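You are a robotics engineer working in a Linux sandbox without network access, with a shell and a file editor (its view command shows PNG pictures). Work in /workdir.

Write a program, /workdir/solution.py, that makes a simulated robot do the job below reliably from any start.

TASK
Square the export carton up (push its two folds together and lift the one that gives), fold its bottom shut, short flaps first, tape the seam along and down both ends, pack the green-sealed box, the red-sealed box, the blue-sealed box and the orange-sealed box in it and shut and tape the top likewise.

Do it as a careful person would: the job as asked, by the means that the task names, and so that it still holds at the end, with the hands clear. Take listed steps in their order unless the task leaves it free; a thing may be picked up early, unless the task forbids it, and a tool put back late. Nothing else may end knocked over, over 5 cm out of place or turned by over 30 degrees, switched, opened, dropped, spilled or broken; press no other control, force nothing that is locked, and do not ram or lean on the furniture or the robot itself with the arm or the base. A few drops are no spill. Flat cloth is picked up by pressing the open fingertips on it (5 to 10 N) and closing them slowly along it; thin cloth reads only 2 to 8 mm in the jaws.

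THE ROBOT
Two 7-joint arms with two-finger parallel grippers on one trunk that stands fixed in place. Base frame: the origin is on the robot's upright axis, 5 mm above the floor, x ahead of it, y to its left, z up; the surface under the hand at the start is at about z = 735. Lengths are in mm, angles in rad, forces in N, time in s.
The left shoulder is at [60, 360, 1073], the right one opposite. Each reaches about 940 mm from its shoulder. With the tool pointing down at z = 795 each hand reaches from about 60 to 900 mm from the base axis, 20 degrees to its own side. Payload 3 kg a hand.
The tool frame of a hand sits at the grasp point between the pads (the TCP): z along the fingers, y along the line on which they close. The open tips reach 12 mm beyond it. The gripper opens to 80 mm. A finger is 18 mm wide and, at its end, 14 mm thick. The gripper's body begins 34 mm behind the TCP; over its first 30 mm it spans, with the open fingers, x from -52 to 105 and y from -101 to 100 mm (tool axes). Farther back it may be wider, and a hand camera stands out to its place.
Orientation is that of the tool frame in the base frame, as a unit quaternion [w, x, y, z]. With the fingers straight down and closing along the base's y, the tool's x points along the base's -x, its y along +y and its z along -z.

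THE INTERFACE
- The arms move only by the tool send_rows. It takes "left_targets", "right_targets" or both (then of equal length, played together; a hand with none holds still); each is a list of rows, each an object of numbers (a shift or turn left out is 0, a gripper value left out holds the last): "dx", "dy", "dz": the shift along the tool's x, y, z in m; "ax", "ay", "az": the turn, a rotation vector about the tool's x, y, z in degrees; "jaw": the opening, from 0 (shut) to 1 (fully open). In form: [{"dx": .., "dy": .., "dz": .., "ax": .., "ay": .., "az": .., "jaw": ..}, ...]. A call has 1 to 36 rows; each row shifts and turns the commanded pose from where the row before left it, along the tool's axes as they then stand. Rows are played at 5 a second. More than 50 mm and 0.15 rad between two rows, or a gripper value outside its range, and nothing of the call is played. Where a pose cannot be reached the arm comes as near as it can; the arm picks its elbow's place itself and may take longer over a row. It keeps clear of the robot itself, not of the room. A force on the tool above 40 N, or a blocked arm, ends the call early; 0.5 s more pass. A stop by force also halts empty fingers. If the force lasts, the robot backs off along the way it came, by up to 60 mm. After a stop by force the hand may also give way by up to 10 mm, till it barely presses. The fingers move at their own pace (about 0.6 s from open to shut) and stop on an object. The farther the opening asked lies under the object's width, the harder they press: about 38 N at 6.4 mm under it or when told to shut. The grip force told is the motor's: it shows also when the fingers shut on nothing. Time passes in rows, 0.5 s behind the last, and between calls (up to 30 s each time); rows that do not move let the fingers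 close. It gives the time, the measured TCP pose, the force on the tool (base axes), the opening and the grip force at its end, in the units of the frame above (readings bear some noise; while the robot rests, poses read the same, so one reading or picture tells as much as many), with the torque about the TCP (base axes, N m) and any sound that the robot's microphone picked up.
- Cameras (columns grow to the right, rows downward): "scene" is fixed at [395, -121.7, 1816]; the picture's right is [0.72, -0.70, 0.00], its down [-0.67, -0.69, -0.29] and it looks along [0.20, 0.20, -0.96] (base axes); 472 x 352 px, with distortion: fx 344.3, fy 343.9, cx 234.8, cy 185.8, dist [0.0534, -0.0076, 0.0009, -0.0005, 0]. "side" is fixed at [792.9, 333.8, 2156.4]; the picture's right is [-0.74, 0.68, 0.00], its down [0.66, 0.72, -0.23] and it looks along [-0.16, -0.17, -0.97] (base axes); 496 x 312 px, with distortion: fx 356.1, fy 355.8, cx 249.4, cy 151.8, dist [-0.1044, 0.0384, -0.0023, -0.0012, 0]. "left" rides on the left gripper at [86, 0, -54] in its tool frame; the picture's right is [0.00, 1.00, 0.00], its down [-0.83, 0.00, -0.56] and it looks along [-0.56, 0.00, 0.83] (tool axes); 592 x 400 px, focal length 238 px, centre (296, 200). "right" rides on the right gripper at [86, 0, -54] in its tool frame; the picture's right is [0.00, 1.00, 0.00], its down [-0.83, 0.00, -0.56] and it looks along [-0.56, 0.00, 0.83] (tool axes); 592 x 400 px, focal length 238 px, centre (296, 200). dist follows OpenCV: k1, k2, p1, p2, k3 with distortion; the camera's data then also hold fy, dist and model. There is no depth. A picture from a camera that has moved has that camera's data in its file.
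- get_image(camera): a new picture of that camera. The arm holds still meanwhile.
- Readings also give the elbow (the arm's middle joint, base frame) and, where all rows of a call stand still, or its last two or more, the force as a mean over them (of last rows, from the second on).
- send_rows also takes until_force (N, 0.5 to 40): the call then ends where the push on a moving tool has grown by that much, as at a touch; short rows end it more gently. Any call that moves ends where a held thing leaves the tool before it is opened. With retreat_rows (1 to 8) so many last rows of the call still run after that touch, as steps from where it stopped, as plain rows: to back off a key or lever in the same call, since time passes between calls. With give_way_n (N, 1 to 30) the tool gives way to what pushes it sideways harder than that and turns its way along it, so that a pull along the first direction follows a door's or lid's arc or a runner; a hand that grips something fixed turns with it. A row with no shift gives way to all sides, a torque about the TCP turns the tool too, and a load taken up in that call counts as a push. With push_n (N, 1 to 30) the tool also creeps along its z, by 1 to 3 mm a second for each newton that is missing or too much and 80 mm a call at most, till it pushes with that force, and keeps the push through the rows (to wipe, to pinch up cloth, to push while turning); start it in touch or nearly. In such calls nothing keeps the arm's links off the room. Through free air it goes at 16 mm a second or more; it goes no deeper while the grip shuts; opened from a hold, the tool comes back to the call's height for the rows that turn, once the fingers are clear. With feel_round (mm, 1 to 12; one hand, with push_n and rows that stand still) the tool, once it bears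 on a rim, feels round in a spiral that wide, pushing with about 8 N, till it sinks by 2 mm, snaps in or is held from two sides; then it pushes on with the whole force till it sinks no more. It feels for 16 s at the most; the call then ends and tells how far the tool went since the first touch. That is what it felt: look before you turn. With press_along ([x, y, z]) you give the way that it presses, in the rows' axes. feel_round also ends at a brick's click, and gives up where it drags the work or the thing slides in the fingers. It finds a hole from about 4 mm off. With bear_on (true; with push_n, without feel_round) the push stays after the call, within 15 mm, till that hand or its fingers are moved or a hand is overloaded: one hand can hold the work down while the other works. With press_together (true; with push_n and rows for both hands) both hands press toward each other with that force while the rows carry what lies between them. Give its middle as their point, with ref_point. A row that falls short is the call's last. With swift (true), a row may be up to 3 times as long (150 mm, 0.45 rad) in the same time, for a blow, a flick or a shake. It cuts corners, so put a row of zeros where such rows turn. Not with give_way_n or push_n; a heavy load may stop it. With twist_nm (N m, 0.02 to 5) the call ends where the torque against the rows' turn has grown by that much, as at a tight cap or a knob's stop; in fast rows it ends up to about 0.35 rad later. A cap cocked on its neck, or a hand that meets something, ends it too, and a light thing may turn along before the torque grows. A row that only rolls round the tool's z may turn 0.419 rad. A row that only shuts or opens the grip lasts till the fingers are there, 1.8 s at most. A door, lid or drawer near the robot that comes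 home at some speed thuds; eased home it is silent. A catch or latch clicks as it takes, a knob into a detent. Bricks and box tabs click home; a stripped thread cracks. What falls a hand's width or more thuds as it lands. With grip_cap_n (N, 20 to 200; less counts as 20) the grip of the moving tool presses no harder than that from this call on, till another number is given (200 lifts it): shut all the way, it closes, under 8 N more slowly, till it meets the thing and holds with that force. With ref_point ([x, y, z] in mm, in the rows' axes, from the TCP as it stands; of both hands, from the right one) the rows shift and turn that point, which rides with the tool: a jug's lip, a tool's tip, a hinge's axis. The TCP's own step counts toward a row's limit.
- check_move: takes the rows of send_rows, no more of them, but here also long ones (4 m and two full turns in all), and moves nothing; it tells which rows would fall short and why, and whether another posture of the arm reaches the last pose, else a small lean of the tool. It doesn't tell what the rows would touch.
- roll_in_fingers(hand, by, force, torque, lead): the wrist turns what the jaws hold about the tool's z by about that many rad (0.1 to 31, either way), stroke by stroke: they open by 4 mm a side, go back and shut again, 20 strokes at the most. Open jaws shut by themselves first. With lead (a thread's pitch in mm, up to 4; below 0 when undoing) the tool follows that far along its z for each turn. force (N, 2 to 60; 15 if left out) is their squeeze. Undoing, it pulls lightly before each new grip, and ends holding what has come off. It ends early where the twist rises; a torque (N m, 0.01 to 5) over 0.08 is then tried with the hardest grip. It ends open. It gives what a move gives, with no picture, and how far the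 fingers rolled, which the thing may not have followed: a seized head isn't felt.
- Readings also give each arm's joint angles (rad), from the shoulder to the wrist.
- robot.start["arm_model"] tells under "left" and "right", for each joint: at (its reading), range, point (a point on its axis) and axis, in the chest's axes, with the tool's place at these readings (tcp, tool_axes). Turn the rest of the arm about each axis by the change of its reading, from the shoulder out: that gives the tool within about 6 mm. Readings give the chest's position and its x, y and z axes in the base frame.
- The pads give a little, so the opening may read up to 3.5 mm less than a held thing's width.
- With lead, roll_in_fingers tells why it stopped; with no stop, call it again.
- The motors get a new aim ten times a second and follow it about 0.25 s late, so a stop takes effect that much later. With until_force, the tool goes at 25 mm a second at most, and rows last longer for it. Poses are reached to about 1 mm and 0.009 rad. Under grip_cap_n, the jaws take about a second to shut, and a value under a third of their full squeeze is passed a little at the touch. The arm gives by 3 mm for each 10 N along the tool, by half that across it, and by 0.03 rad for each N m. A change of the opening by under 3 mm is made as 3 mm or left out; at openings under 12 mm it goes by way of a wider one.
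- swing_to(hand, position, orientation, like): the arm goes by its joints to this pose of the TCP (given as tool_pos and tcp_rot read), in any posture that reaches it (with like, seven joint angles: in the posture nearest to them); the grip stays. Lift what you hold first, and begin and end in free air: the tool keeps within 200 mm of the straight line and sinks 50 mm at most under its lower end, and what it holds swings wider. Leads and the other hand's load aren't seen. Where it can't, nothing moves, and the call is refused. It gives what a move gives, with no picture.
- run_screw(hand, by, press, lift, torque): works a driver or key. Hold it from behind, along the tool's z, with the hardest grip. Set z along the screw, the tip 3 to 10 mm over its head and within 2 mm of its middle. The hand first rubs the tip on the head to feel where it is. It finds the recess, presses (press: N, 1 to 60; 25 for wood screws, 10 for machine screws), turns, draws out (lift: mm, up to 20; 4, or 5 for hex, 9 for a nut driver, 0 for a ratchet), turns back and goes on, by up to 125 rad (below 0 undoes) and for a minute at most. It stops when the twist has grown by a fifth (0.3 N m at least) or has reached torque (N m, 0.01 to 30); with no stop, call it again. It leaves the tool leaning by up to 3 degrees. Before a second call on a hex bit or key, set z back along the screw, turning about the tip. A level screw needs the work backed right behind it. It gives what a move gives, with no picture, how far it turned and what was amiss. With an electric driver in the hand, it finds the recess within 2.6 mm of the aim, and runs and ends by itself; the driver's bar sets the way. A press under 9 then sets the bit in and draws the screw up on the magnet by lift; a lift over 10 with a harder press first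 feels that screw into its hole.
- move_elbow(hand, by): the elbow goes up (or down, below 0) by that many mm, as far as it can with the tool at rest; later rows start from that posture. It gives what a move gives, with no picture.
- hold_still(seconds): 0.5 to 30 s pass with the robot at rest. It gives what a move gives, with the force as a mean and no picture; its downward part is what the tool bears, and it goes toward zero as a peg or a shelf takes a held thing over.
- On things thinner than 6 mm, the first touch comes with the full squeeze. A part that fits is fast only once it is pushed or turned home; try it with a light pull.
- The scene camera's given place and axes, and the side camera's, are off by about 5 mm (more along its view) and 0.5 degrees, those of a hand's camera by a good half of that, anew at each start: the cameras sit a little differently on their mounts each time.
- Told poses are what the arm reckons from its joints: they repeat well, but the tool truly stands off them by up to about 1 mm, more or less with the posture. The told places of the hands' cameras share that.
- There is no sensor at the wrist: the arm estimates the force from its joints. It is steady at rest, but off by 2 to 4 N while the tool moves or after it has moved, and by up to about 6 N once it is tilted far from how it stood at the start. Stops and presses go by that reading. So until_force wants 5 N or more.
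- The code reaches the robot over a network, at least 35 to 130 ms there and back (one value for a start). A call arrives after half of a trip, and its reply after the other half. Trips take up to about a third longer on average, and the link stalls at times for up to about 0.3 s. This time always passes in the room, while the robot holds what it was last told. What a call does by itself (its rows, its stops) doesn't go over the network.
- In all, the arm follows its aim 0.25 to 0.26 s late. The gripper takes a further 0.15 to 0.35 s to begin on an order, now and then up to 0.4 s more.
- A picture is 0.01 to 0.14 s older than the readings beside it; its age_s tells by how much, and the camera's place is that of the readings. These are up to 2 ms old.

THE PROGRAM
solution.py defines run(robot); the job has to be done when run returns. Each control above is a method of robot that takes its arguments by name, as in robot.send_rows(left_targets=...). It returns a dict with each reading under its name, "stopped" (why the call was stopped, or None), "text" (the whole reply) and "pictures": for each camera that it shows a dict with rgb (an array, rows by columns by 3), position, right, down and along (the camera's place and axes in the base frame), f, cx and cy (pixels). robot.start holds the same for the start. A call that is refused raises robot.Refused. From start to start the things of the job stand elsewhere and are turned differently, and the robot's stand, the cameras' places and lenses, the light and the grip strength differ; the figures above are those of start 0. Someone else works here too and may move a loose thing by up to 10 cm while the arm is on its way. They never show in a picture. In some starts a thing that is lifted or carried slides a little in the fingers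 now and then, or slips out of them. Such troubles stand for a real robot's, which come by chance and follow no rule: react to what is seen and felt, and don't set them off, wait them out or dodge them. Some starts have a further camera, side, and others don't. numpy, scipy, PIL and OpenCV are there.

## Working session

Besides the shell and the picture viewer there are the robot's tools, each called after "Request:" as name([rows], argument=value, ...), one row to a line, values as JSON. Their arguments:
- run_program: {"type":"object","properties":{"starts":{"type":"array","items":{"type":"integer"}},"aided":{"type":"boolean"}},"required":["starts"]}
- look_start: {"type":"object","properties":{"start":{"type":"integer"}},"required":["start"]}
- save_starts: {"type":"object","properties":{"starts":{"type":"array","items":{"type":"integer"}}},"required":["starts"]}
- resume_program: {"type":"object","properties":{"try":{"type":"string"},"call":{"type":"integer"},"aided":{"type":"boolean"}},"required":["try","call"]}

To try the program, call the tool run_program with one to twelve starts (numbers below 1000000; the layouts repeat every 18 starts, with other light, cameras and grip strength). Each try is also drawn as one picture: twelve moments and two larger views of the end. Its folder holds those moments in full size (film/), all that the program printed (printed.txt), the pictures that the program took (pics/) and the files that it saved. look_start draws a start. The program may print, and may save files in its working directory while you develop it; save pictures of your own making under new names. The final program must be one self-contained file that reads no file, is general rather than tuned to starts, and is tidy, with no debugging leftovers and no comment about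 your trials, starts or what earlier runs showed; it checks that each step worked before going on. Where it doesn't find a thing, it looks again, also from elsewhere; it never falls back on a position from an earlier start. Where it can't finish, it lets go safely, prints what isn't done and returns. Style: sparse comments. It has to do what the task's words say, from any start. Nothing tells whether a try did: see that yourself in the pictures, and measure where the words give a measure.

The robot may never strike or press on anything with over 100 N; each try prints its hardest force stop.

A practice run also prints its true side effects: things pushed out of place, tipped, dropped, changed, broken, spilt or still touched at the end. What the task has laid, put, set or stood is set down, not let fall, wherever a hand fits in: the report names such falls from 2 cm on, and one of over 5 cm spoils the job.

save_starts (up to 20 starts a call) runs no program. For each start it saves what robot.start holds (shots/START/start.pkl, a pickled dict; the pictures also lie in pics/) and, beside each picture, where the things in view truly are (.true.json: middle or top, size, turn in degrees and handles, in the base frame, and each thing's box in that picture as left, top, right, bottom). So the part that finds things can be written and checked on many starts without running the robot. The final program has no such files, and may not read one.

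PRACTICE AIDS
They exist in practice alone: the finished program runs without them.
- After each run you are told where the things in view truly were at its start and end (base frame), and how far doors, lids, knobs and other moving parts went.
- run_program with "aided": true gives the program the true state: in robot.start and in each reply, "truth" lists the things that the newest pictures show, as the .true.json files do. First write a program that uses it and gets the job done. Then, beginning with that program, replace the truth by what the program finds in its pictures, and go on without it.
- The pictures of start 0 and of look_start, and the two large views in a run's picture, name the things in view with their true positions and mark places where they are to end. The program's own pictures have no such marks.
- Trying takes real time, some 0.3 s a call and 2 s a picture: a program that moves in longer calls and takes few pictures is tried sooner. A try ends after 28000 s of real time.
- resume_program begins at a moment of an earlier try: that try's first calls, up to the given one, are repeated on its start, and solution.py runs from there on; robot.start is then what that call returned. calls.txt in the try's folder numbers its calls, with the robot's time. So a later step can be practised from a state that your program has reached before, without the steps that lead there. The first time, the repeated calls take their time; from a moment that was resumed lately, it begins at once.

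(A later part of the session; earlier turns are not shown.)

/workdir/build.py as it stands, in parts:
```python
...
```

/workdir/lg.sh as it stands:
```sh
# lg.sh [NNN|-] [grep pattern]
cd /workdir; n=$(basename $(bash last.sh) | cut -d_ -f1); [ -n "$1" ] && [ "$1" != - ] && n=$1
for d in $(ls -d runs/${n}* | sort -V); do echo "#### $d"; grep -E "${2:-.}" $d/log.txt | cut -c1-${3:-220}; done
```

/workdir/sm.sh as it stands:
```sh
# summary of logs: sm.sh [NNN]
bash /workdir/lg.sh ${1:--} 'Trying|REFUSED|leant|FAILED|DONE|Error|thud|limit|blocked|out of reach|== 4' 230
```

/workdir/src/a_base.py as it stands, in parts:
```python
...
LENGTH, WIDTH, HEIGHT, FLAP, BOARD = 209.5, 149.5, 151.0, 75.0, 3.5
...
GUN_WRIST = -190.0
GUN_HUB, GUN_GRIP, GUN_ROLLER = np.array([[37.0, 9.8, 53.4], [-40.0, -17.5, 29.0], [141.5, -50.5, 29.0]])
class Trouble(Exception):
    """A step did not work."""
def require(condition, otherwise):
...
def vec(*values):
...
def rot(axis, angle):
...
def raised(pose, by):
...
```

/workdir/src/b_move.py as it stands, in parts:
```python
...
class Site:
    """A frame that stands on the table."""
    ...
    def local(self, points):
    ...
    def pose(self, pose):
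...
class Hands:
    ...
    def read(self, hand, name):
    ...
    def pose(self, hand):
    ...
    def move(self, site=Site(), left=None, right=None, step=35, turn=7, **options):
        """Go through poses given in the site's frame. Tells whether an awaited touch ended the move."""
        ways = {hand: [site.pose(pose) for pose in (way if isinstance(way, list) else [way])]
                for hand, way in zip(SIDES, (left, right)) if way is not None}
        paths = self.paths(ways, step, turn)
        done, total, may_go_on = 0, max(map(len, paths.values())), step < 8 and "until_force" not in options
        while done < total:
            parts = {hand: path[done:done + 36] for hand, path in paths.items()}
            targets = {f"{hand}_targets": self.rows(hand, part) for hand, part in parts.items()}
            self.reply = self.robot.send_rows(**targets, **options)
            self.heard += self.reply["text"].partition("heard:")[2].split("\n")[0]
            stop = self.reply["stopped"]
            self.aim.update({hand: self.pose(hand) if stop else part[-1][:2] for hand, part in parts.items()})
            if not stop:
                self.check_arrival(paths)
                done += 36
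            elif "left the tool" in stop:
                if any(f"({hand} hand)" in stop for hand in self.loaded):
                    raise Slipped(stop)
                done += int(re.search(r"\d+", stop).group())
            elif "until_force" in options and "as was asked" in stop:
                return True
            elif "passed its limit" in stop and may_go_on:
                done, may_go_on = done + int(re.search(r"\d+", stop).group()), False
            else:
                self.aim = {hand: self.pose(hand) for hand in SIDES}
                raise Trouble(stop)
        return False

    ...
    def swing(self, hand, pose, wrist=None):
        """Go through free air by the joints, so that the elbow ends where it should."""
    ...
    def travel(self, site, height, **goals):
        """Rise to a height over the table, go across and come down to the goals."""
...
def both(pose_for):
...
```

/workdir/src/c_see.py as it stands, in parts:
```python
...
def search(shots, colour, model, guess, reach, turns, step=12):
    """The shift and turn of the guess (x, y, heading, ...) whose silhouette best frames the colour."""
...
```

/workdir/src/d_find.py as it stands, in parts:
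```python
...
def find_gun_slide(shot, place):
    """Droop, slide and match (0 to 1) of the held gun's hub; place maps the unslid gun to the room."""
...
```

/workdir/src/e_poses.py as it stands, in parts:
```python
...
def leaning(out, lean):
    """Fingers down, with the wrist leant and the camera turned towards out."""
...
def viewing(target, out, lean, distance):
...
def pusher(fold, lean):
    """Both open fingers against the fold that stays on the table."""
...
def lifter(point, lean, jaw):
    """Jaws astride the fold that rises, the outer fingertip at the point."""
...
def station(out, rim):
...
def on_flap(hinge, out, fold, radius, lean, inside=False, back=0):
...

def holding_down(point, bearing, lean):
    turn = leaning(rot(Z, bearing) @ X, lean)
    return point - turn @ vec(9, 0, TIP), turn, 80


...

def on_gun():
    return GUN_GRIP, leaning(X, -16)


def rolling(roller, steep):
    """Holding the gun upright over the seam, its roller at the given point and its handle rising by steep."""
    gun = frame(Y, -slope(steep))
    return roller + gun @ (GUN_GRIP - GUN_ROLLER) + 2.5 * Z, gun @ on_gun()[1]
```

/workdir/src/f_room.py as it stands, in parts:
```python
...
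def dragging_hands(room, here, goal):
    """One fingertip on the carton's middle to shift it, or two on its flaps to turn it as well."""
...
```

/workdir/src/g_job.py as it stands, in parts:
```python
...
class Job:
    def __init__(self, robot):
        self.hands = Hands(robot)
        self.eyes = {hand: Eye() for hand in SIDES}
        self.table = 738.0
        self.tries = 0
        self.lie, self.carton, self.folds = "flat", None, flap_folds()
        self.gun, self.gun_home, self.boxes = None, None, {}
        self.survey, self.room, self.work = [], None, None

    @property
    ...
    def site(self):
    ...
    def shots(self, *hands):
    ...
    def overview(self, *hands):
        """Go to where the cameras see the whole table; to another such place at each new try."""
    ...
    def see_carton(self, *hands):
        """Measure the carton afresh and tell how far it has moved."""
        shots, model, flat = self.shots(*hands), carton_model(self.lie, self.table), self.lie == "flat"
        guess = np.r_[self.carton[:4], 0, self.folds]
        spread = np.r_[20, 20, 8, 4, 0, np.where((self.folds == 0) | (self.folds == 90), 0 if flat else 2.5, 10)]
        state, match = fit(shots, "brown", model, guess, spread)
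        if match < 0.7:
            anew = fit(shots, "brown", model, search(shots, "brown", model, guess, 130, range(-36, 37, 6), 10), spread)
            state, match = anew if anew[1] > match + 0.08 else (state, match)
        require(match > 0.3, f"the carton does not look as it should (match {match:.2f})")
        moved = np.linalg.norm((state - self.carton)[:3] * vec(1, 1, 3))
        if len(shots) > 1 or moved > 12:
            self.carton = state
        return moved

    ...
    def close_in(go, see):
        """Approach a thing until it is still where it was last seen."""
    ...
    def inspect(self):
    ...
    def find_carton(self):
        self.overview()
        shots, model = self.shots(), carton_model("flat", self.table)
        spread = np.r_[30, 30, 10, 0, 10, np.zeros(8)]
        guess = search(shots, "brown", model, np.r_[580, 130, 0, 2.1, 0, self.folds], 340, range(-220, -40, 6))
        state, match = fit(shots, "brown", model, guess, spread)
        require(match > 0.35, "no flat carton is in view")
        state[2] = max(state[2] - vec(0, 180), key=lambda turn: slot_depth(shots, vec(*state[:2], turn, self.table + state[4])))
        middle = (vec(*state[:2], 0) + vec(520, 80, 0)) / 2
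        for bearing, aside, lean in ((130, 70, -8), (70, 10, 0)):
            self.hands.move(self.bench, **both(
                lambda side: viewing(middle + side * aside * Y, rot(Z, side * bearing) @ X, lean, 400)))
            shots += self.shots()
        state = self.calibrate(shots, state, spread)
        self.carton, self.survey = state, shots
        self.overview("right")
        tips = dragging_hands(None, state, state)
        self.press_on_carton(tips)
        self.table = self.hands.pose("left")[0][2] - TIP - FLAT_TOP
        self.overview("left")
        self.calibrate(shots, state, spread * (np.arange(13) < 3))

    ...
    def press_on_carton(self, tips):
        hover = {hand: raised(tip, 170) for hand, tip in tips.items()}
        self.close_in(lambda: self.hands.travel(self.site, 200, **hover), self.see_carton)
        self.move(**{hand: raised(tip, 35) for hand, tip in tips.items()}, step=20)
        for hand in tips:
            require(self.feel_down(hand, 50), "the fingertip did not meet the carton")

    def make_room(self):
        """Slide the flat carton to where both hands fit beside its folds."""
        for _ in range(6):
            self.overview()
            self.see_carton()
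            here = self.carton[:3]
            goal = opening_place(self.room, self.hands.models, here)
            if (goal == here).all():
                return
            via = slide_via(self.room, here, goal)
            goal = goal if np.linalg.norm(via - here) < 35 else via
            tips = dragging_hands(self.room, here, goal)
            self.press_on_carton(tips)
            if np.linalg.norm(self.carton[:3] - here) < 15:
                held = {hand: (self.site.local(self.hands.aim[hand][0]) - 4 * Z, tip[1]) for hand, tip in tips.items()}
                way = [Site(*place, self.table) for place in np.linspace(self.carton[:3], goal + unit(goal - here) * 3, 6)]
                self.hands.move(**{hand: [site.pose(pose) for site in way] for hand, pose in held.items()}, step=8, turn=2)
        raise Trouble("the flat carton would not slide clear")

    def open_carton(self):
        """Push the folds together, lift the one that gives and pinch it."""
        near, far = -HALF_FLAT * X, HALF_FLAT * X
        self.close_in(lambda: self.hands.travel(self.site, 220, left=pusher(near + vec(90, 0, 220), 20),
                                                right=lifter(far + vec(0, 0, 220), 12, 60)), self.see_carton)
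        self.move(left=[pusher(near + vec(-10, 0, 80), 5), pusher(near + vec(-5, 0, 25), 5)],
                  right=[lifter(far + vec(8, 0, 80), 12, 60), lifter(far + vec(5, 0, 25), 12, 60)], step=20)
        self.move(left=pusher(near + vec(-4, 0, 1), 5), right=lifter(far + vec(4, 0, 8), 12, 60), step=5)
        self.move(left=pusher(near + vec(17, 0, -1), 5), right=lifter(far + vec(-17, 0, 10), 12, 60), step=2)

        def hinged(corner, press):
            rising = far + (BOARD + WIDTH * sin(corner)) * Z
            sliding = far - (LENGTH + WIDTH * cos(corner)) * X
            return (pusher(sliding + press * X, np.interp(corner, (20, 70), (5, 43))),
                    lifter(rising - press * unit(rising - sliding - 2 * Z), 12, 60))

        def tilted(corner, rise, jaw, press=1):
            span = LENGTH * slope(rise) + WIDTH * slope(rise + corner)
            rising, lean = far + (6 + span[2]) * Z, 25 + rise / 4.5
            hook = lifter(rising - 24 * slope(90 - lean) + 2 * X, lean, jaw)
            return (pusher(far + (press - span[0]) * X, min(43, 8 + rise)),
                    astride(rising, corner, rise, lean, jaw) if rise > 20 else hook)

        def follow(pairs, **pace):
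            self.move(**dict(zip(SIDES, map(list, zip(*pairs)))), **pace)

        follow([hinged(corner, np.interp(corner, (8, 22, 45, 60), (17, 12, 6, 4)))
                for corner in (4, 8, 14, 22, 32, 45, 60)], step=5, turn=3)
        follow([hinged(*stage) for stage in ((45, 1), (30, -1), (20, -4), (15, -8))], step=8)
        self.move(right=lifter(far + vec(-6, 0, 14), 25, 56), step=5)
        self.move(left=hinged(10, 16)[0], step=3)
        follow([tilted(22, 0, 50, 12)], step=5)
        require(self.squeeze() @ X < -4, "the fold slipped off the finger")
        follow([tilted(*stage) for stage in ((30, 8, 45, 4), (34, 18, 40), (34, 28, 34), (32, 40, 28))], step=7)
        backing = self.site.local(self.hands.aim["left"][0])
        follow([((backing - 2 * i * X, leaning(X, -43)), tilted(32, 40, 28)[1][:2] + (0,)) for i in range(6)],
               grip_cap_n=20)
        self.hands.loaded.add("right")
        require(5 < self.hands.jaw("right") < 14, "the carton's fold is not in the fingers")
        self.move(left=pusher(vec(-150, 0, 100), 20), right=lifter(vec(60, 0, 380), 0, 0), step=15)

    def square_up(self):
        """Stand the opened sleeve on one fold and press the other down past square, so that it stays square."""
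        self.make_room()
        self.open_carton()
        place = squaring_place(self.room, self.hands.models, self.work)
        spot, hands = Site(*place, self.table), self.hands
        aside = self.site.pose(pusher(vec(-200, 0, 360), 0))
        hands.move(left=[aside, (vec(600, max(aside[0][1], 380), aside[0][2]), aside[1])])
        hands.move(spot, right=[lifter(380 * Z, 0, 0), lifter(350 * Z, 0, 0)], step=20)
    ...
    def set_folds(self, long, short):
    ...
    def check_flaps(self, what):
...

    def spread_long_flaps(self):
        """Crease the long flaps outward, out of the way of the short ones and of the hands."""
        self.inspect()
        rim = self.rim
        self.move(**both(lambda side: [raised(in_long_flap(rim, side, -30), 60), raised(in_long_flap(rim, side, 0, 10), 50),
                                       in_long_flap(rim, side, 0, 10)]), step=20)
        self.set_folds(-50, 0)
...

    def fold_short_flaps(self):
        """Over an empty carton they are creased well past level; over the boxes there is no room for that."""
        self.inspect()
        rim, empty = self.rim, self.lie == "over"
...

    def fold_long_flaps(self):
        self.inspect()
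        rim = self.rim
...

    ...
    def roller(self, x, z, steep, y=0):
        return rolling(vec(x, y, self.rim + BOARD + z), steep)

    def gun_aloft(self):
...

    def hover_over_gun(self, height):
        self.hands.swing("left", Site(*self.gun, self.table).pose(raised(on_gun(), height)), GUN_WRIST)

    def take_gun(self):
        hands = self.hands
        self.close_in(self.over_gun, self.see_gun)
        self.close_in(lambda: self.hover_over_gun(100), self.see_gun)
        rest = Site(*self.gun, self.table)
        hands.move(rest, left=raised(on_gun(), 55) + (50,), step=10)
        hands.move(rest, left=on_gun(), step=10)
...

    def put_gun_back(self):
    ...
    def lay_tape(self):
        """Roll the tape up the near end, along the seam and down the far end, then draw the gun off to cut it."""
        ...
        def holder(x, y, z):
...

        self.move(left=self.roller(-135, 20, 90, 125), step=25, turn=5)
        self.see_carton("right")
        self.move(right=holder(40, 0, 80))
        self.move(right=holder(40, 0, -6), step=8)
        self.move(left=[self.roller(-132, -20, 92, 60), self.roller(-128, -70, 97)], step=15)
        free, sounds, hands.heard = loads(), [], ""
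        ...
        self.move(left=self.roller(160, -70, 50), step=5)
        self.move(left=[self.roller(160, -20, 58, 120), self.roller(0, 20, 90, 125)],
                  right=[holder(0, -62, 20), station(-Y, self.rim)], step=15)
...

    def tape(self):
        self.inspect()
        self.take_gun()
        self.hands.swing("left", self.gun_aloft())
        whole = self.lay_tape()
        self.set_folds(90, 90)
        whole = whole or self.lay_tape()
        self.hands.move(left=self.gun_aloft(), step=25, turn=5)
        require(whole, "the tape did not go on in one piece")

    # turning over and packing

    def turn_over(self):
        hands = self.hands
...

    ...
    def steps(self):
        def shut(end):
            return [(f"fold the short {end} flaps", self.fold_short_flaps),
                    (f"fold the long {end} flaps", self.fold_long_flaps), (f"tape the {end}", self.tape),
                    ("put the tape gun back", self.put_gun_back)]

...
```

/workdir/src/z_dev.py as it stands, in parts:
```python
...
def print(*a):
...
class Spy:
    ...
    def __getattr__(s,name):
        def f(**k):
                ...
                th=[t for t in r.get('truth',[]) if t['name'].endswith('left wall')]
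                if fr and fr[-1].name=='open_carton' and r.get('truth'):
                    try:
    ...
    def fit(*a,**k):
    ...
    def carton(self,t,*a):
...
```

View /workdir/v/a.png

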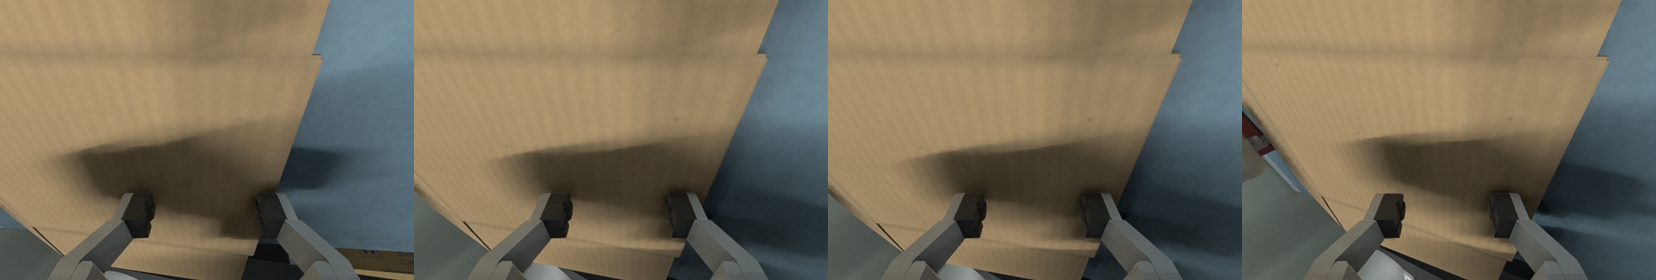

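```bash
cd /workdir && python3 - <<'E'
def sub(p,*pairs):
    s=open(p).read()
    for a,b in pairs:
        if isinstance(a,tuple): a=s[s.index(a[0]):s.index(a[1],s.index(a[0]))]
        assert s.count(a)==1,(s.count(a),a)
        s=s.replace(a,b)
    open(p,'w').write(s)
open('/workdir/dev/ed.py','w').write('''def sub(p,*pairs):
    p='/workdir/src/'+[f for f in __import__('os').listdir('/workdir/src') if f.startswith(p)][0]; s=open(p).read()
    for a,b in pairs:
        if isinstance(a,tuple): a=s[s.index(a[0]):s.index(a[1],s.index(a[0]))]
        assert s.count(a)==1,(s.count(a),a)
        s=s.replace(a,b)
    open(p,'w').write(s)
''')
exec(open('/workdir/dev/ed.py').read())
sub('b',('step < 8 and','step <= 10 and'))
sub('e',(('def on_gun():','\n\n\ndef rolling'),'''def on_gun(droop=0, slide=0):
    return GUN_GRIP - slide * X, leaning(X, -16 - droop)'''),
('def rolling(roller, steep):','def rolling(roller, steep, hold=on_gun()):'),
('roller + gun @ (GUN_GRIP - GUN_ROLLER) + 2.5 * Z, gun @ on_gun()[1]','roller + gun @ (hold[0] - GUN_ROLLER) + 2.5 * Z, gun @ hold[1]'),
('def holding_down(','''def on_long_wall(rim, side, inside, gap):
    return on_flap(vec(0, side * WIDTH / 2, rim), side * Y, 0, -13, 12 if inside else 20, inside, gap)[:2] + (20,)


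def holding_down('''))
sub('g',
('''        self.gun, self.gun_home, self.boxes = None, None, {}
''','''        self.gun, self.gun_home, self.boxes = None, None, {}
        self.gun_seat, self.gun_slide = np.zeros((2, 2))
'''),
(('        if match < 0.7:\n','        moved = '),'''        if match < 0.7:
            turns = range(-84, 85, 6) if flat else range(-36, 37, 6)
            anew = fit(shots, "brown", model, search(shots, "brown", model, guess, 130, turns, 10), spread)
            state, match = anew if anew[1] > match else (state, match)
        require(match > (0.6 if flat else 0.3), f"the carton does not look as it should (match {match:.2f})")
'''),
('''        self.overview("right")
        tips = dragging_hands(None, state, state)
        self.press_on_carton(tips)
''','''        self.press_on_carton(dragging_hands(None, state, state))
'''),
('''        hover = {hand: raised(tip, 170) for hand, tip in tips.items()}
''','''        hover = {hand: raised(tip, 170) for hand, tip in tips.items()}
        hover.setdefault("right", viewing(0 * Z, rot(Z, -120 - self.carton[2]) @ X, 15, 560))
'''),
('''                self.hands.move(**{hand: [site.pose(pose) for site in way] for hand, pose in held.items()}, step=8, turn=2)
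''','''                self.carton[:3] += 0.75 * (goal - here)
                self.hands.move(**{hand: [site.pose(pose) for site in way] for hand, pose in held.items()}, step=8, turn=2)
'''),
(('        self.move(left=[pusher(near + vec(-10, 0, 80), 5)','        def hinged'),'\n'),
(('        follow([hinged(corner, np.interp','        self.move(left=hinged(10, 16)'),'''        self.move(left=[pusher(near + vec(-10, 0, 80), 5), pusher(near + vec(-5, 0, 25), 5)],
                  right=[lifter(far + vec(10, 0, 90), 12, 60), lifter(far + vec(10, 0, 55), 12, 60)], step=20)
        self.move(left=pusher(near + vec(-4, 0, 1), 5), step=5)
        if self.carton[3] < 9:
            self.move(right=lifter(far + vec(4, 0, 8), 12, 60), step=6)
            self.move(left=pusher(near + vec(17, 0, -1), 5), right=lifter(far + vec(-17, 0, 10), 12, 60), step=2)
            follow([hinged(corner, np.interp(corner, (8, 22, 45, 60), (17, 12, 6, 4)))
                    for corner in (4, 8, 14, 22, 32, 45, 60)], step=5, turn=3)
            follow([hinged(*stage) for stage in ((45, 3), (30, 3), (20, 3), (18, -10))], step=6)
        self.move(right=[lifter(far + vec(8, 0, 25), 18, 58), lifter(far + vec(-6, 0, 14), 25, 56)], step=5)
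'''),
('''    def spread_long_flaps(self):''','''    def bring_to_work(self):
        """Look at the carton; if it has been moved, slide it back between fingertips on its long walls."""
        for _ in range(3):
            self.inspect()
            if np.linalg.norm((self.carton[:3] - self.work) * vec(1, 1, 3)) < 32:
                return
            inside = self.folds.min() < 0
            near, pressing = (both(lambda side: on_long_wall(self.rim, side, inside, gap)) for gap in (12, -4))
            self.move(**{hand: [raised(pose, 100), pose, pressing[hand]] for hand, pose in near.items()}, step=8)
            way = [Site(*place, self.table) for place in np.linspace(self.carton[:3], self.work, 6)]
            self.hands.move(**{hand: [site.pose(pose) for site in way] for hand, pose in pressing.items()}, step=5, turn=2)
            self.carton[:3] = self.work
            self.move(**{hand: [pose, raised(pose, 100)] for hand, pose in near.items()}, step=12)
        raise Trouble("the carton would not slide back")

    def spread_long_flaps(self):'''),
('''there is no room for that."""
        self.inspect()''','''there is no room for that."""
        self.bring_to_work()'''),
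('''    def fold_long_flaps(self):
        self.inspect()''','''    def fold_long_flaps(self):
        self.bring_to_work()'''),
('''        hands = self.hands
        self.inspect()
        low, high''','''        hands = self.hands
        self.bring_to_work()
        low, high'''),
('self.rim + BOARD + z), steep)','self.rim + BOARD + z), steep, on_gun(*self.gun_slide))'),
(('    def hover_over_gun','    def take_gun'),'''    def hover_over_gun(self, droop=0):
        self.hands.swing("left", Site(*self.gun, self.table).pose(raised(on_gun(droop), 100)), GUN_WRIST)

    def see_gun_slide(self):
        """How far the gun has drooped and slid in the fingers."""
        place, turn = self.hands.pose("left")
        *slide, match = find_gun_slide(self.shots("left")[0], lambda p: place + (p - GUN_GRIP) @ on_gun()[1] @ turn.T)
        return vec(*slide) if match > 0.6 else vec(50, 0)

'''),
('self.close_in(lambda: self.hover_over_gun(100), self.see_gun)','self.close_in(self.hover_over_gun, self.see_gun)'),
('''is not in the fingers")
        hands.move(rest, left=raised(on_gun(), 100), step=10)
''','''is not in the fingers")
        self.gun_seat = self.see_gun_slide()
        hands.move(rest, left=raised(on_gun(), 100), step=10)
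        self.check_gun()

    def check_gun(self):
        self.gun_slide = self.see_gun_slide() - self.gun_seat
        if abs(self.gun_slide).max() > 15:
            self.put_gun_back()
            raise Trouble("the gun slid too far in the fingers")
'''),
('''        self.hover_over_gun(100)
        hands.move(home, left=on_gun(), step=8)
''','''        if np.linalg.norm(home.local(hands.aim["left"][0])) > 180:
            hands.swing("left", self.gun_aloft())
        self.hover_over_gun(np.clip(self.see_gun_slide()[0] - 15, 0, 20))
        hands.move(home, left=raised(on_gun(), -1), step=5, until_force=20)
'''),
(('        self.move(left=self.roller(-135, 20, 90, 125), step=25','        self.move(right=holder(40, 0, 80))'),'''        def get_ready():
            hands.swing("left", self.site.pose(self.roller(-135, 60, 90, 125)))
            self.move(right=station(-Y, self.rim))

        self.close_in(get_ready, lambda: self.see_carton("right"))
        self.check_gun()
'''),
('''self.move(left=[self.roller(-132, -20, 92, 60), self''','''self.move(left=[self.roller(-135, 20, 90, 110), self.roller(-132, -20, 92, 60), self'''),
('self.roller(0, 20, 90, 125)],','self.roller(0, 60, 90, 125)],'),
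(('    def tape(self):','    # turning over'),'''    def tape(self):
        self.bring_to_work()
        self.take_gun()
        self.hands.swing("left", self.gun_aloft())
        whole = self.lay_tape()
        self.put_gun_back()
        self.set_folds(90, 90)
        self.check_flaps("taped flaps")
        self.hands.travel(self.site, self.rim + 130, **both(lambda side: station(rot(Z, 70) @ Y * side, self.rim - 30)))
        self.see_carton()
        print("whole", whole)

'''),
('''self.tape),
                    ("put the tape gun back", self.put_gun_back)]''','''self.tape)]'''),
)
E
sed -i 's/Trying|/Trying|whole|/' sm.sh; python3 build.py retry
```

```text
(no output)
```

Request:
run_program(starts=[3,4,7,6], aided=true)

```text
start 3: the program ran to its end; ended at 961 s after 452 calls; force stops 0; side effects: none; picture: runs/073_start3/film.png
truly, at the start (base frame, mm): green-sealed box middle [678.0, -236.0, 815.0], turned -39.0 degrees; export carton inside top [626.0, 270.0, 827.0], turned -102.0 degrees; red-sealed box middle [716.0, -192.0, 815.0], turned -39.0 degrees; blue-sealed box middle [751.0, -146.0, 815.0], turned -39.0 degrees; orange-sealed box middle [789.0, -102.0, 815.0], turned -39.0 degrees; export carton front bottom flap middle [583.0, 279.0, 750.0], turned to 0.0 degrees (shut 90.0, open 0.0); export carton left bottom flap middle [593.0, 308.0, 757.0], turned to 0.0 degrees (shut 90.0, open 0.0); export carton back bottom flap middle [551.0, 133.0, 759.0], turned to 0.0 degrees (shut 90.0, open 0.0); export carton right bottom flap middle [548.0, 103.0, 753.0], turned to -0.0 degrees (shut 90.0, open 0.0); export carton left wall middle [700.0, 285.0, 757.0], turned to 2.0 degrees (shut 90.0, open 0.0);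 export carton back wall middle [662.0, 109.0, 759.0], turned to 178.0 degrees (shut 90.0, open 0.0); export carton right wall middle [656.0, 79.0, 753.0], turned to 2.0 degrees (shut 90.0, open 0.0); ribbed foam stand middle [732.0, -169.0, 765.0], turned -39.0 degrees; red tape gun middle [629.0, 495.0, 777.0], turned 15.0 degrees
truly, at the end (base frame, mm): export carton middle [503.0, -52.0, 826.0], turned 173.0 degrees; green-sealed box middle [525.0, 81.0, 819.0], turned -8.0 degrees; export carton inside top [513.0, 24.0, 756.0], turned 173.0 degrees; red-sealed box middle [521.0, 56.0, 819.0], turned -8.0 degrees; blue-sealed box middle [516.0, 32.0, 819.0], turned -8.0 degrees; orange-sealed box middle [513.0, -13.0, 819.0], turned 172.0 degrees; export carton left top flap middle [579.0, 15.0, 898.0], turned to 89.9 degrees (shut 90.0, open 0.0); export carton right top flap middle [443.0, 34.0, 897.0], turned to 89.9 degrees (shut 90.0, open 0.0); export carton back top flap middle [515.0, 63.0, 901.0], turned to 90.2 degrees (shut 90.0, open 0.0); export carton front top flap middle [508.0, -14.0, 901.0], turned to 90.2 degrees (shut 90.0, open 0.0); export carton left wall middle [617.0, 10.0, 826.0], turned to 88.8 degrees (shut 90.0, open 0.0); export carton right wall middle [405.0, 38.0, 826.0], turned to 88.8 degrees (shut 90.0, open 0.0); export carton back wall middle [520.0, 100.0, 826.0], turned to 91.2 degrees (shut 90.0, open 0.0); export carton left bottom flap middle [579.0, 15.0, 754.0], turned to 89.7 degrees (shut 90.0, open 0.0); ribbed foam stand middle [732.0, -169.0, 765.0], turned -39.0 degrees; export carton back bottom flap middle [515.0, 63.0, 750.0], turned to 90.0 degrees (shut 90.0, open 0.0)
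truly, parts that move: export carton front bottom flap turns from 90 (shut) to 0 (open) degrees: 0 at the start, -91.7 to 90.3 on the way, 90 at the end; export carton left bottom flap turns from 90 (shut) to 0 (open) degrees: 0 at the start, 0 to 140.7 on the way, 89.7 at the end; export carton back bottom flap turns from 90 (shut) to 0 (open) degrees: 0 at the start, -91.4 to 90.3 on the way, 90 at the end; export carton right bottom flap turns from 90 (shut) to 0 (open) degrees: -0 at the start, -0.2 to 143.3 on the way, 89.9 at the end; export carton left wall turns from 90 (shut) to 0 (open) degrees: 2 at the start, 2 to 135 on the way, 88.8 at the end; export carton back wall turns from 90 (shut) to 0 (open) degrees: 178 at the start, 45 to 178 on the way, 91.2 at the end; export carton right wall turns from 90 (shut) to 0 (open) degrees: 2 at the start, 2 to 89.1 on the way, 88.8 at the end; export carton back top flap turns from 90 (shut) to 0 (open) degrees: 0 at the start, -91 to 90.3 on the way, 90.2 at the end

start 4: the program ran to its end; ended at 262 s after 137 calls; force stops 0; side effects: none; picture: runs/073_start4/film.png
truly, at the start (base frame, mm): green-sealed box middle [700.0, -343.0, 810.0], turned 34.0 degrees; export carton inside top [524.0, 155.0, 821.0], turned -155.0 degrees; red-sealed box middle [670.0, -293.0, 810.0], turned 34.0 degrees; blue-sealed box middle [636.0, -246.0, 810.0], turned 34.0 degrees; orange-sealed box middle [606.0, -197.0, 810.0], turned 34.0 degrees; ribbed foam stand middle [652.0, -270.0, 760.0], turned 34.0 degrees; export carton left wall middle [581.0, 104.0, 751.0], turned to 2.0 degrees (shut 90.0, open 0.0); export carton left bottom flap middle [534.0, 204.0, 751.0], turned to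 0.0 degrees (shut 90.0, open 0.0); export carton back top flap middle [465.0, -75.0, 754.0], turned to 0.0 degrees (shut 90.0, open 0.0); export carton front bottom flap middle [505.0, 195.0, 745.0], turned to 0.0 degrees (shut 90.0, open 0.0); export carton right top flap middle [436.0, -84.0, 747.0], turned to -0.0 degrees (shut 90.0, open 0.0); export carton left top flap middle [627.0, 4.0, 751.0], turned to 0.0 degrees (shut 90.0, open 0.0); export carton front top flap middle [601.0, -12.0, 745.0], turned to 0.0 degrees (shut 90.0, open 0.0); export carton back wall middle [417.0, 29.0, 754.0], turned to 178.0 degrees (shut 90.0, open 0.0); export carton back bottom flap middle [369.0, 132.0, 754.0], turned to 0.0 degrees (shut 90.0, open 0.0)
truly, at the end (base frame, mm): export carton middle [548.0, 41.0, 745.0], turned -151.0 degrees; green-sealed box middle [700.0, -343.0, 810.0], turned 34.0 degrees; export carton inside top [515.0, 102.0, 821.0], turned -151.0 degrees; red-sealed box middle [670.0, -293.0, 810.0], turned 34.0 degrees; blue-sealed box middle [636.0, -246.0, 810.0], turned 34.0 degrees; orange-sealed box middle [606.0, -197.0, 810.0], turned 34.0 degrees; export carton back top flap middle [487.0, -122.0, 819.0], turned to 0.2 degrees (shut 90.0, open 0.0); export carton back wall middle [432.0, -23.0, 819.0], turned to 152.0 degrees (shut 90.0, open 0.0); export carton right top flap middle [451.0, -138.0, 781.0], turned to 0.9 degrees (shut 90.0, open 0.0); export carton right wall middle [398.0, -42.0, 780.0], turned to 28.0 degrees (shut 90.0, open 0.0); export carton left top flap middle [636.0, -36.0, 784.0], turned to -0.9 degrees (shut 90.0, open 0.0); export carton left bottom flap middle [530.0, 157.0, 783.0], turned to 0.2 degrees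 (shut 90.0, open 0.0); export carton back bottom flap middle [377.0, 77.0, 819.0], turned to 0.5 degrees (shut 90.0, open 0.0); export carton left wall middle [583.0, 61.0, 783.0], turned to 28.0 degrees (shut 90.0, open 0.0); export carton front top flap middle [603.0, -58.0, 745.0], turned to 1.0 degrees (shut 90.0, open 0.0); export carton right bottom flap middle [345.0, 55.0, 780.0], turned to 0.3 degrees (shut 90.0, open 0.0)
truly, parts that move: export carton left wall turns from 90 (shut) to 0 (open) degrees: 2 at the start, 2 to 65.4 on the way, 28 at the end; export carton left bottom flap turns from 90 (shut) to 0 (open) degrees: 0 at the start, 0 to 0.4 on the way, 0.2 at the end; export carton back top flap turns from 90 (shut) to 0 (open) degrees: 0 at the start, 0 to 0.2 on the way, 0.2 at the end; export carton front bottom flap turns from 90 (shut) to 0 (open) degrees: 0 at the start, 0 to 1.3 on the way, 1.1 at the end; export carton right top flap turns from 90 (shut) to 0 (open) degrees: -0 at the start, -0.2 to 0.9 on the way, 0.9 at the end; export carton left top flap turns from 90 (shut) to 0 (open) degrees: 0 at the start, -0.9 to 0.4 on the way, -0.9 at the end; export carton front top flap turns from 90 (shut) to 0 (open) degrees: 0 at the start, 0 to 1 on the way, 1 at the end; export carton back wall turns from 90 (shut) to 0 (open) degrees: 178 at the start, 114.6 to 178 on the way, 152 at the end

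start 7: the program ran to its end; ended at 1029 s after 475 calls; force stops 1, the hardest at 54 N; side effects: none; picture: runs/073_start7/film.png
truly, at the start (base frame, mm): green-sealed box middle [684.0, -241.0, 815.0], turned 103.0 degrees; export carton inside top [646.0, 157.0, 826.0], turned 166.0 degrees; red-sealed box middle [627.0, -252.0, 815.0], turned 103.0 degrees; blue-sealed box middle [571.0, -267.0, 815.0], turned 103.0 degrees; orange-sealed box middle [514.0, -277.0, 815.0], turned 103.0 degrees; export carton back wall middle [484.0, 127.0, 759.0], turned to 178.0 degrees (shut 90.0, open 0.0); export carton back bottom flap middle [512.0, 237.0, 759.0], turned to 0.0 degrees (shut 90.0, open 0.0); export carton back top flap middle [456.0, 17.0, 759.0], turned to 0.0 degrees (shut 90.0, open 0.0); export carton right top flap middle [427.0, 28.0, 752.0], turned to -0.0 degrees (shut 90.0, open 0.0); export carton left wall middle [658.0, 83.0, 756.0], turned to 2.0 degrees (shut 90.0, open 0.0); export carton front bottom flap middle [657.0, 200.0, 750.0], turned to 0.0 degrees (shut 90.0, open 0.0); export carton left bottom flap middle [685.0, 189.0, 756.0], turned to 0.0 degrees (shut 90.0, open 0.0); export carton front top flap middle [601.0, -20.0, 750.0], turned to 0.0 degrees (shut 90.0, open 0.0); export carton left top flap middle [631.0, -24.0, 756.0], turned to 0.0 degrees (shut 90.0, open 0.0); red tape gun middle [573.0, 388.0, 777.0], turned 17.0 degrees; ribbed foam stand middle [599.0, -260.0, 765.0], turned 103.0 degrees
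truly, at the end (base frame, mm): export carton middle [408.0, -44.0, 825.0], turned 152.0 degrees; green-sealed box middle [472.0, 75.0, 818.0], turned 153.0 degrees; export carton inside top [444.0, 24.0, 756.0], turned 152.0 degrees; red-sealed box middle [461.0, 53.0, 818.0], turned 152.0 degrees; blue-sealed box middle [450.0, 30.0, 818.0], turned 152.0 degrees; orange-sealed box middle [429.0, -10.0, 818.0], turned 153.0 degrees; export carton right top flap middle [382.0, 58.0, 897.0], turned to 90.0 degrees (shut 90.0, open 0.0); export carton left top flap middle [503.0, -7.0, 897.0], turned to 90.0 degrees (shut 90.0, open 0.0); export carton back top flap middle [459.0, 60.0, 901.0], turned to 90.3 degrees (shut 90.0, open 0.0); export carton front top flap middle [426.0, -10.0, 901.0], turned to 90.3 degrees (shut 90.0, open 0.0); export carton right wall middle [348.0, 75.0, 825.0], turned to 88.6 degrees (shut 90.0, open 0.0); export carton left wall middle [537.0, -24.0, 825.0], turned to 88.6 degrees (shut 90.0, open 0.0); export carton back wall middle [477.0, 94.0, 825.0], turned to 91.4 degrees (shut 90.0, open 0.0); export carton left bottom flap middle [503.0, -7.0, 753.0], turned to 89.7 degrees (shut 90.0, open 0.0); export carton back bottom flap middle [459.0, 60.0, 750.0], turned to 90.0 degrees (shut 90.0, open 0.0); export carton front bottom flap middle [426.0, -10.0, 750.0], turned to 90.0 degrees (shut 90.0, open 0.0)
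truly, parts that move: export carton back wall turns from 90 (shut) to 0 (open) degrees: 178 at the start, 45 to 178 on the way, 91.4 at the end; export carton back bottom flap turns from 90 (shut) to 0 (open) degrees: 0 at the start, -92.3 to 90.3 on the way, 90 at the end; export carton back top flap turns from 90 (shut) to 0 (open) degrees: 0 at the start, -92 to 90.3 on the way, 90.3 at the end; export carton right top flap turns from 90 (shut) to 0 (open) degrees: -0 at the start, -0 to 99.8 on the way, 90 at the end; export carton left wall turns from 90 (shut) to 0 (open) degrees: 2 at the start, 2 to 135 on the way, 88.6 at the end; export carton front bottom flap turns from 90 (shut) to 0 (open) degrees: 0 at the start, -91.3 to 90.3 on the way, 90 at the end; export carton left bottom flap turns from 90 (shut) to 0 (open) degrees: 0 at the start, 0 to 141.2 on the way, 89.7 at the end; export carton front top flap turns from 90 (shut) to 0 (open) degrees: 0 at the start, -91.2 to 90.3 on the way, 90.3 at the end

start 6: the program ran to its end; ended at 993 s after 465 calls; force stops 0; side effects: ship box broken; ship box broken; picture: runs/073_start6/film.png
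truly, at the start (base frame, mm): green-sealed box middle [840.0, 66.0, 811.0], turned 176.0 degrees; export carton inside top [631.0, 143.0, 822.0], turned 177.0 degrees; red-sealed box middle [834.0, 9.0, 811.0], turned 176.0 degrees; blue-sealed box middle [831.0, -49.0, 811.0], turned 176.0 degrees; orange-sealed box middle [825.0, -107.0, 811.0], turned 176.0 degrees; export carton left bottom flap middle [663.0, 182.0, 752.0], turned to 0.0 degrees (shut 90.0, open 0.0); export carton front bottom flap middle [633.0, 187.0, 745.0], turned to 0.0 degrees (shut 90.0, open 0.0); export carton back bottom flap middle [484.0, 196.0, 754.0], turned to 0.0 degrees (shut 90.0, open 0.0); export carton left wall middle [657.0, 72.0, 752.0], turned to 2.0 degrees (shut 90.0, open 0.0); export carton back top flap middle [471.0, -31.0, 754.0], turned to 0.0 degrees (shut 90.0, open 0.0); export carton front top flap middle [620.0, -40.0, 745.0], turned to 0.0 degrees (shut 90.0, open 0.0); export carton left top flap middle [651.0, -38.0, 752.0], turned to 0.0 degrees (shut 90.0, open 0.0); export carton back wall middle [477.0, 82.0, 754.0], turned to 178.0 degrees (shut 90.0, open 0.0); export carton right top flap middle [441.0, -26.0, 748.0], turned to -0.0 degrees (shut 90.0, open 0.0); red tape gun middle [819.0, 391.0, 772.0], turned -1.0 degrees; export carton right wall middle [447.0, 84.0, 748.0], turned to 2.0 degrees (shut 90.0, open 0.0)
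truly, at the end (base frame, mm): export carton middle [525.0, 7.0, 821.0], turned 174.0 degrees; green-sealed box middle [537.0, 135.0, 814.0], turned -7.0 degrees; export carton inside top [533.0, 83.0, 751.0], turned 174.0 degrees; red-sealed box middle [525.0, 114.0, 814.0], turned -7.0 degrees; blue-sealed box middle [538.0, 88.0, 814.0], turned -7.0 degrees; orange-sealed box middle [530.0, 45.0, 814.0], turned -6.0 degrees; export carton left top flap middle [601.0, 75.0, 893.0], turned to 89.9 degrees (shut 90.0, open 0.0); export carton right top flap middle [464.0, 91.0, 893.0], turned to 89.9 degrees (shut 90.0, open 0.0); export carton back top flap middle [536.0, 122.0, 896.0], turned to 90.2 degrees (shut 90.0, open 0.0); export carton front top flap middle [529.0, 45.0, 896.0], turned to 90.2 degrees (shut 90.0, open 0.0); export carton right wall middle [426.0, 95.0, 821.0], turned to 89.2 degrees (shut 90.0, open 0.0); export carton left wall middle [639.0, 72.0, 821.0], turned to 89.2 degrees (shut 90.0, open 0.0); export carton back wall middle [540.0, 160.0, 821.0], turned to 90.8 degrees (shut 90.0, open 0.0); export carton left bottom flap middle [601.0, 75.0, 749.0], turned to 89.7 degrees (shut 90.0, open 0.0); export carton back bottom flap middle [536.0, 122.0, 745.0], turned to 90.0 degrees (shut 90.0, open 0.0); export carton front bottom flap middle [529.0, 45.0, 745.0], turned to 90.0 degrees (shut 90.0, open 0.0)
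truly, parts that move: export carton left bottom flap turns from 90 (shut) to 0 (open) degrees: 0 at the start, 0 to 139.8 on the way, 89.7 at the end; export carton front bottom flap turns from 90 (shut) to 0 (open) degrees: 0 at the start, -91.2 to 90.3 on the way, 90 at the end; export carton back bottom flap turns from 90 (shut) to 0 (open) degrees: 0 at the start, -91.3 to 90.3 on the way, 90 at the end; export carton left wall turns from 90 (shut) to 0 (open) degrees: 2 at the start, 2 to 135 on the way, 89.2 at the end; export carton back top flap turns from 90 (shut) to 0 (open) degrees: 0 at the start, -91.5 to 90.3 on the way, 90.2 at the end; export carton front top flap turns from 90 (shut) to 0 (open) degrees: 0 at the start, -91.4 to 90.2 on the way, 90.2 at the end; export carton left top flap turns from 90 (shut) to 0 (open) degrees: 0 at the start, 0 to 100.5 on the way, 89.9 at the end; export carton back wall turns from 90 (shut) to 0 (open) degrees: 178 at the start, 45 to 178 on the way, 90.8 at the end
```

```bash
cd /workdir && cat > wall.py <<'E'
import sys,re,glob
n=sys.argv[1] if len(sys.argv)>1 else sorted(glob.glob('/workdir/runs/*'))[-1].split('/')[-1][:3]
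for d in sorted(glob.glob(f'/workdir/runs/{n}*')):
    b={}
    for l in open(d+'/log.txt'):
        m=re.match(r'\s*(\d+) (\w+) WALL\[(.*?)\]',l)
        if m: b[m[2]]=min(b.get(m[2],(999,)),(min(map(int,m[3].split())),m[1],m[3]))
    b={k:v[1:] for k,v in b.items() if v[0]<90}
    if b: print(d[-8:],b)
E
echo 'python3 /workdir/wall.py $1' >> sm.sh; bash sm.sh | cut -c1-200
```

```text
#### runs/073_start3
== 4 square the carton up call 41 t 55.1 [510.  40. -12.]
whole False
whole True
DONE t 960.7
#### runs/073_start4
== 4 square the carton up call 41 t 55.3 [450.  40. -28.]
Trying to square the carton up: the carton's fold is not in the fingers
Trying to square the carton up: the carton's fold is not in the fingers
  119 back_off l F[-2 1 0] w79.8 r F[0 0 0] w49.0  heard: thud
Trying to square the carton up: the carton does not look as it should (match 0.41)
Trying to square the carton up: the carton does not look as it should (match 0.59)
FAILED square the carton up
#### runs/073_start6
== 4 square the carton up call 40 t 53.4 [525.  80. -12.]
whole True
  308 pack r F[0 -1 1] w45.8  the right forearm leant on something, up to 20 N
  309 pack r F[0 -1 13] w22.4  the right forearm leant on something, up to 22 N
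whole False
DONE t 993.4
#### runs/073_start7
* see_box ? KeyError('orange')
Trying to find the boxes: the orange-sealed box is not in view
== 4 square the carton up call 49 t 68.7 [450.  40. -28.]
whole True
  374 fold_short_flaps l F[0 1 0] w60.0 r F[-1 -1 0] w58.9  stopped in row 31 (left hand): the force on the tool passed its limit at 54 N (the readings are from after the stop)
whole True
DONE t 1028.9
3_start3 {'tape': ('227', '82 133 411'), 'stations': ('231', '82 133 411')}
3_start7 {'overview': ('63', '74 129 403'), 'fold_short_flaps': ('376', '83 122 301'), 'tape': ('250', '5 46 310'), 'stations': ('254', '5 47 310')}
```

```bash
cd /workdir; grep -E "open_carton|Trying" runs/073_start4/log.txt | grep -v swing | cut -c1-170 | sed 's/open_carton//'; echo; sed -n '/pack the green/,/fold the short top/p' runs/073_start6/log.txt | grep -E "see_box|w2[0-9]|leant|==" | cut -c1-150 | head -60
```

```text
  64  l F[0 0 1] w80.0 r F[0 0 0] w60.0 near[-179 -1 5] far[180 -1 10] L[-102 234] R[153 238] th2
  67  l F[-1 -1 2] w80.0 r F[-1 1 2] w60.0 near[-180 -1 5] far[179 -1 10] L[-194 38] R[162 72] th2
  68  l F[-1 0 0] w80.0 near[-180 -1 5] far[179 -1 10] L[-194 13] R[162 72] th2
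  69  r F[-1 0 0] w60.0 near[-180 -1 5] far[179 -1 10] L[-194 14] R[156 25] th2
  70  l F[23 22 0] w80.0 r F[-26 -20 1] w66.7 near[-180 -4 9] far[179 -1 7] L[-190 17] R[148 23] th2
  71  l F[8 8 0] w80.0 r F[-6 -6 8] w61.3 near[-106 -1 15] far[178 -1 134] L[-120 17] R[150 152] th63
  72  l F[0 0 1] w80.0 r F[0 1 -1] w60.0 near[-171 0 4] far[180 -1 54] L[-192 14] R[162 69] th19
  73  r F[-2 1 1] w57.0 near[-177 -1 12] far[179 0 32] L[-192 14] R[153 37] th13
  74  l F[14 12 -1] w80.0 near[-170 -3 15] far[186 -1 31] L[-179 15] R[159 37] th13
  75  l F[12 10 -3] w80.0 r F[-11 -9 4] w56.7 near[-165 -3 15] far[184 -1 57] L[-175 15] R[158 63] th23
  76  l F[1 2 2] w80.0 r F[-2 0 2] w27.9 near[-26 -2 4] far[173 -1 276] L[-42 18] R[166 264] th41 stopped in row 32 (right hand): the held thing left the tool
  77  l F[0 2 2] w80.0 r F[-6 -5 11] w20.0 near[-39 -2 4] far[176 -1 279] L[-53 19] R[167 267] th27
Trying to square the carton up: the carton's fold is not in the fingers
  103  l F[-1 0 1] w79.8 r F[-1 0 -1] w59.8 near[-179 -1 5] far[180 0 18] L[-102 234] R[152 238] th5
  106  l F[-1 0 1] w79.8 r F[0 1 0] w59.8 near[-180 -1 5] far[179 0 18] L[-195 38] R[162 73] th5
  107  l F[0 -1 1] w79.8 near[-180 -1 5] far[179 0 18] L[-194 14] R[162 73] th5
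  108  r F[-1 2 0] w59.8 near[-179 -1 10] far[179 0 14] L[-194 14] R[157 26] th5
  109  l F[24 21 0] w79.9 r F[-24 -21 1] w64.8 near[-181 -6 10] far[178 0 11] L[-190 16] R[148 23] th4
  110  l F[3 4 -2] w79.9 r F[-4 -1 2] w61.9 near[-104 -2 17] far[175 0 137] L[-118 16] R[149 150] th65
  111  l F[-1 1 1] w79.8 r F[0 0 1] w59.6 near[-170 -1 5] far[179 0 59] L[-192 13] R[162 69] th22
  112  r F[-1 -2 1] w55.7 near[-178 0 17] far[179 1 30] L[-192 13] R[153 37] th13
  113  l F[13 13 1] w79.8 near[-171 -3 19] far[186 1 29] L[-180 15] R[159 36] th13
  114  l F[12 12 -1] w79.8 r F[-12 -9 4] w55.8 near[-166 -3 19] far[183 1 55] L[-175 15] R[158 62] th24
  115  l F[7 5 -6] w79.9 r F[-6 -2 4] w29.4 near[-27 0 11] far[175 -5 276] L[-45 16] R[167 266] th44
  116  l F[0 3 -2] w79.6 r F[-4 -2 8] w25.7 near[-35 -1 12] far[175 -4 278] L[-53 16] R[167 267] th38
Trying to square the carton up: the carton's fold is not in the fingers
Trying to square the carton up: the carton does not look as it should (match 0.41)
Trying to square the carton up: the carton does not look as it should (match 0.59)

== 12 pack the green-sealed box call 280 t 572.9 
* see_box p61 m0.64 green [840 68 873 176] err [ 0.5 -1.6 -0.8]
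  290 pack l F[1 1 0] w21.1  heard: crack
  291 pack l F[2 0 0] w20.8 
  292 pack l F[3 0 -1] w20.8 
  294 pack l F[1 0 0] w20.8 
  295 pack l F[1 0 0] w20.8 
  296 pack l F[1 0 0] w20.8 
  297 feel_down l F[0 -2 3] w20.8  stopped in row 8 (left hand): touch
  298 pack l F[0 -1 2] w28.8 
  299 pack l F[1 0 0] w28.8 
== 13 pack the red-sealed box call 300 t 615.4 
  301 pack l F[1 0 1] w28.8 
  302 pack swing l F[1 0 0] w28.8 
* see_box p64 m0.64 red [832 8 873 -4] err [-1.7 -0.8 -0.8]
  308 pack r F[0 -1 1] w45.8  the right forearm leant on something, up to 20 N
  309 pack r F[0 -1 13] w22.4  the right forearm leant on something, up to 22 N
  310 pack r F[-1 -1 0] w22.1 
  311 pack r F[0 -2 1] w22.1 
  313 pack r F[-1 0 0] w22.1 
  314 pack r F[0 0 -1] w22.1 
  315 pack r F[0 0 0] w22.1 
  316 feel_down r F[0 0 0] w22.1  stopped in row 7 (right hand): touch
  317 pack r F[0 0 0] w29.1 
  318 pack r F[0 0 0] w29.1 
== 14 pack the blue-sealed box call 319 t 663.3 
  322 view_from_above r F[0 0 -1] w29.1 
  323 view_from_above swing r F[-1 0 0] w29.1 
* see_box p67 m0.82 blue [832 -50 873 -4] err [ 1.4 -0.5 -0.8]
  328 pack r F[-1 -1 1] w21.4 
  329 pack r F[0 0 0] w21.1 
  330 pack r F[1 -1 0] w21.1 
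  332 pack r F[-1 -2 -1] w21.1 
  333 pack r F[-2 -1 -1] w21.1 
  334 pack r F[-1 0 0] w20.8  heard: crack
  335 feel_down r F[0 0 1] w20.8  stopped in row 3 (right hand): touch
  336 pack r F[0 0 1] w28.8 
  337 pack r F[0 -2 -1] w28.8 
== 15 pack the orange-sealed box call 338 t 704.5 
  341 view_from_above r F[-2 0 -2] w28.8 
  342 view_from_above swing r F[-1 0 1] w28.8 
* see_box p70 m0.96 orange [826 -108 873 -4] err [ 0.6 -0.5 -0.8]
  347 pack r F[0 -1 1] w22.1 
  348 pack r F[0 0 0] w21.8 
  349 pack r F[1 -1 0] w21.8 
  351 pack r F[-1 -1 -1] w21.8 
  352 pack r F[-1 -2 -2] w21.8 
  353 pack r F[0 0 1] w21.8 
  354 feel_down r F[-1 -2 3] w21.8 
  355 pack r F[-1 -1 2] w28.8 
  356 pack r F[0 0 0] w28.8 
== 16 fold the short top flaps call 357 t 746.6 
```

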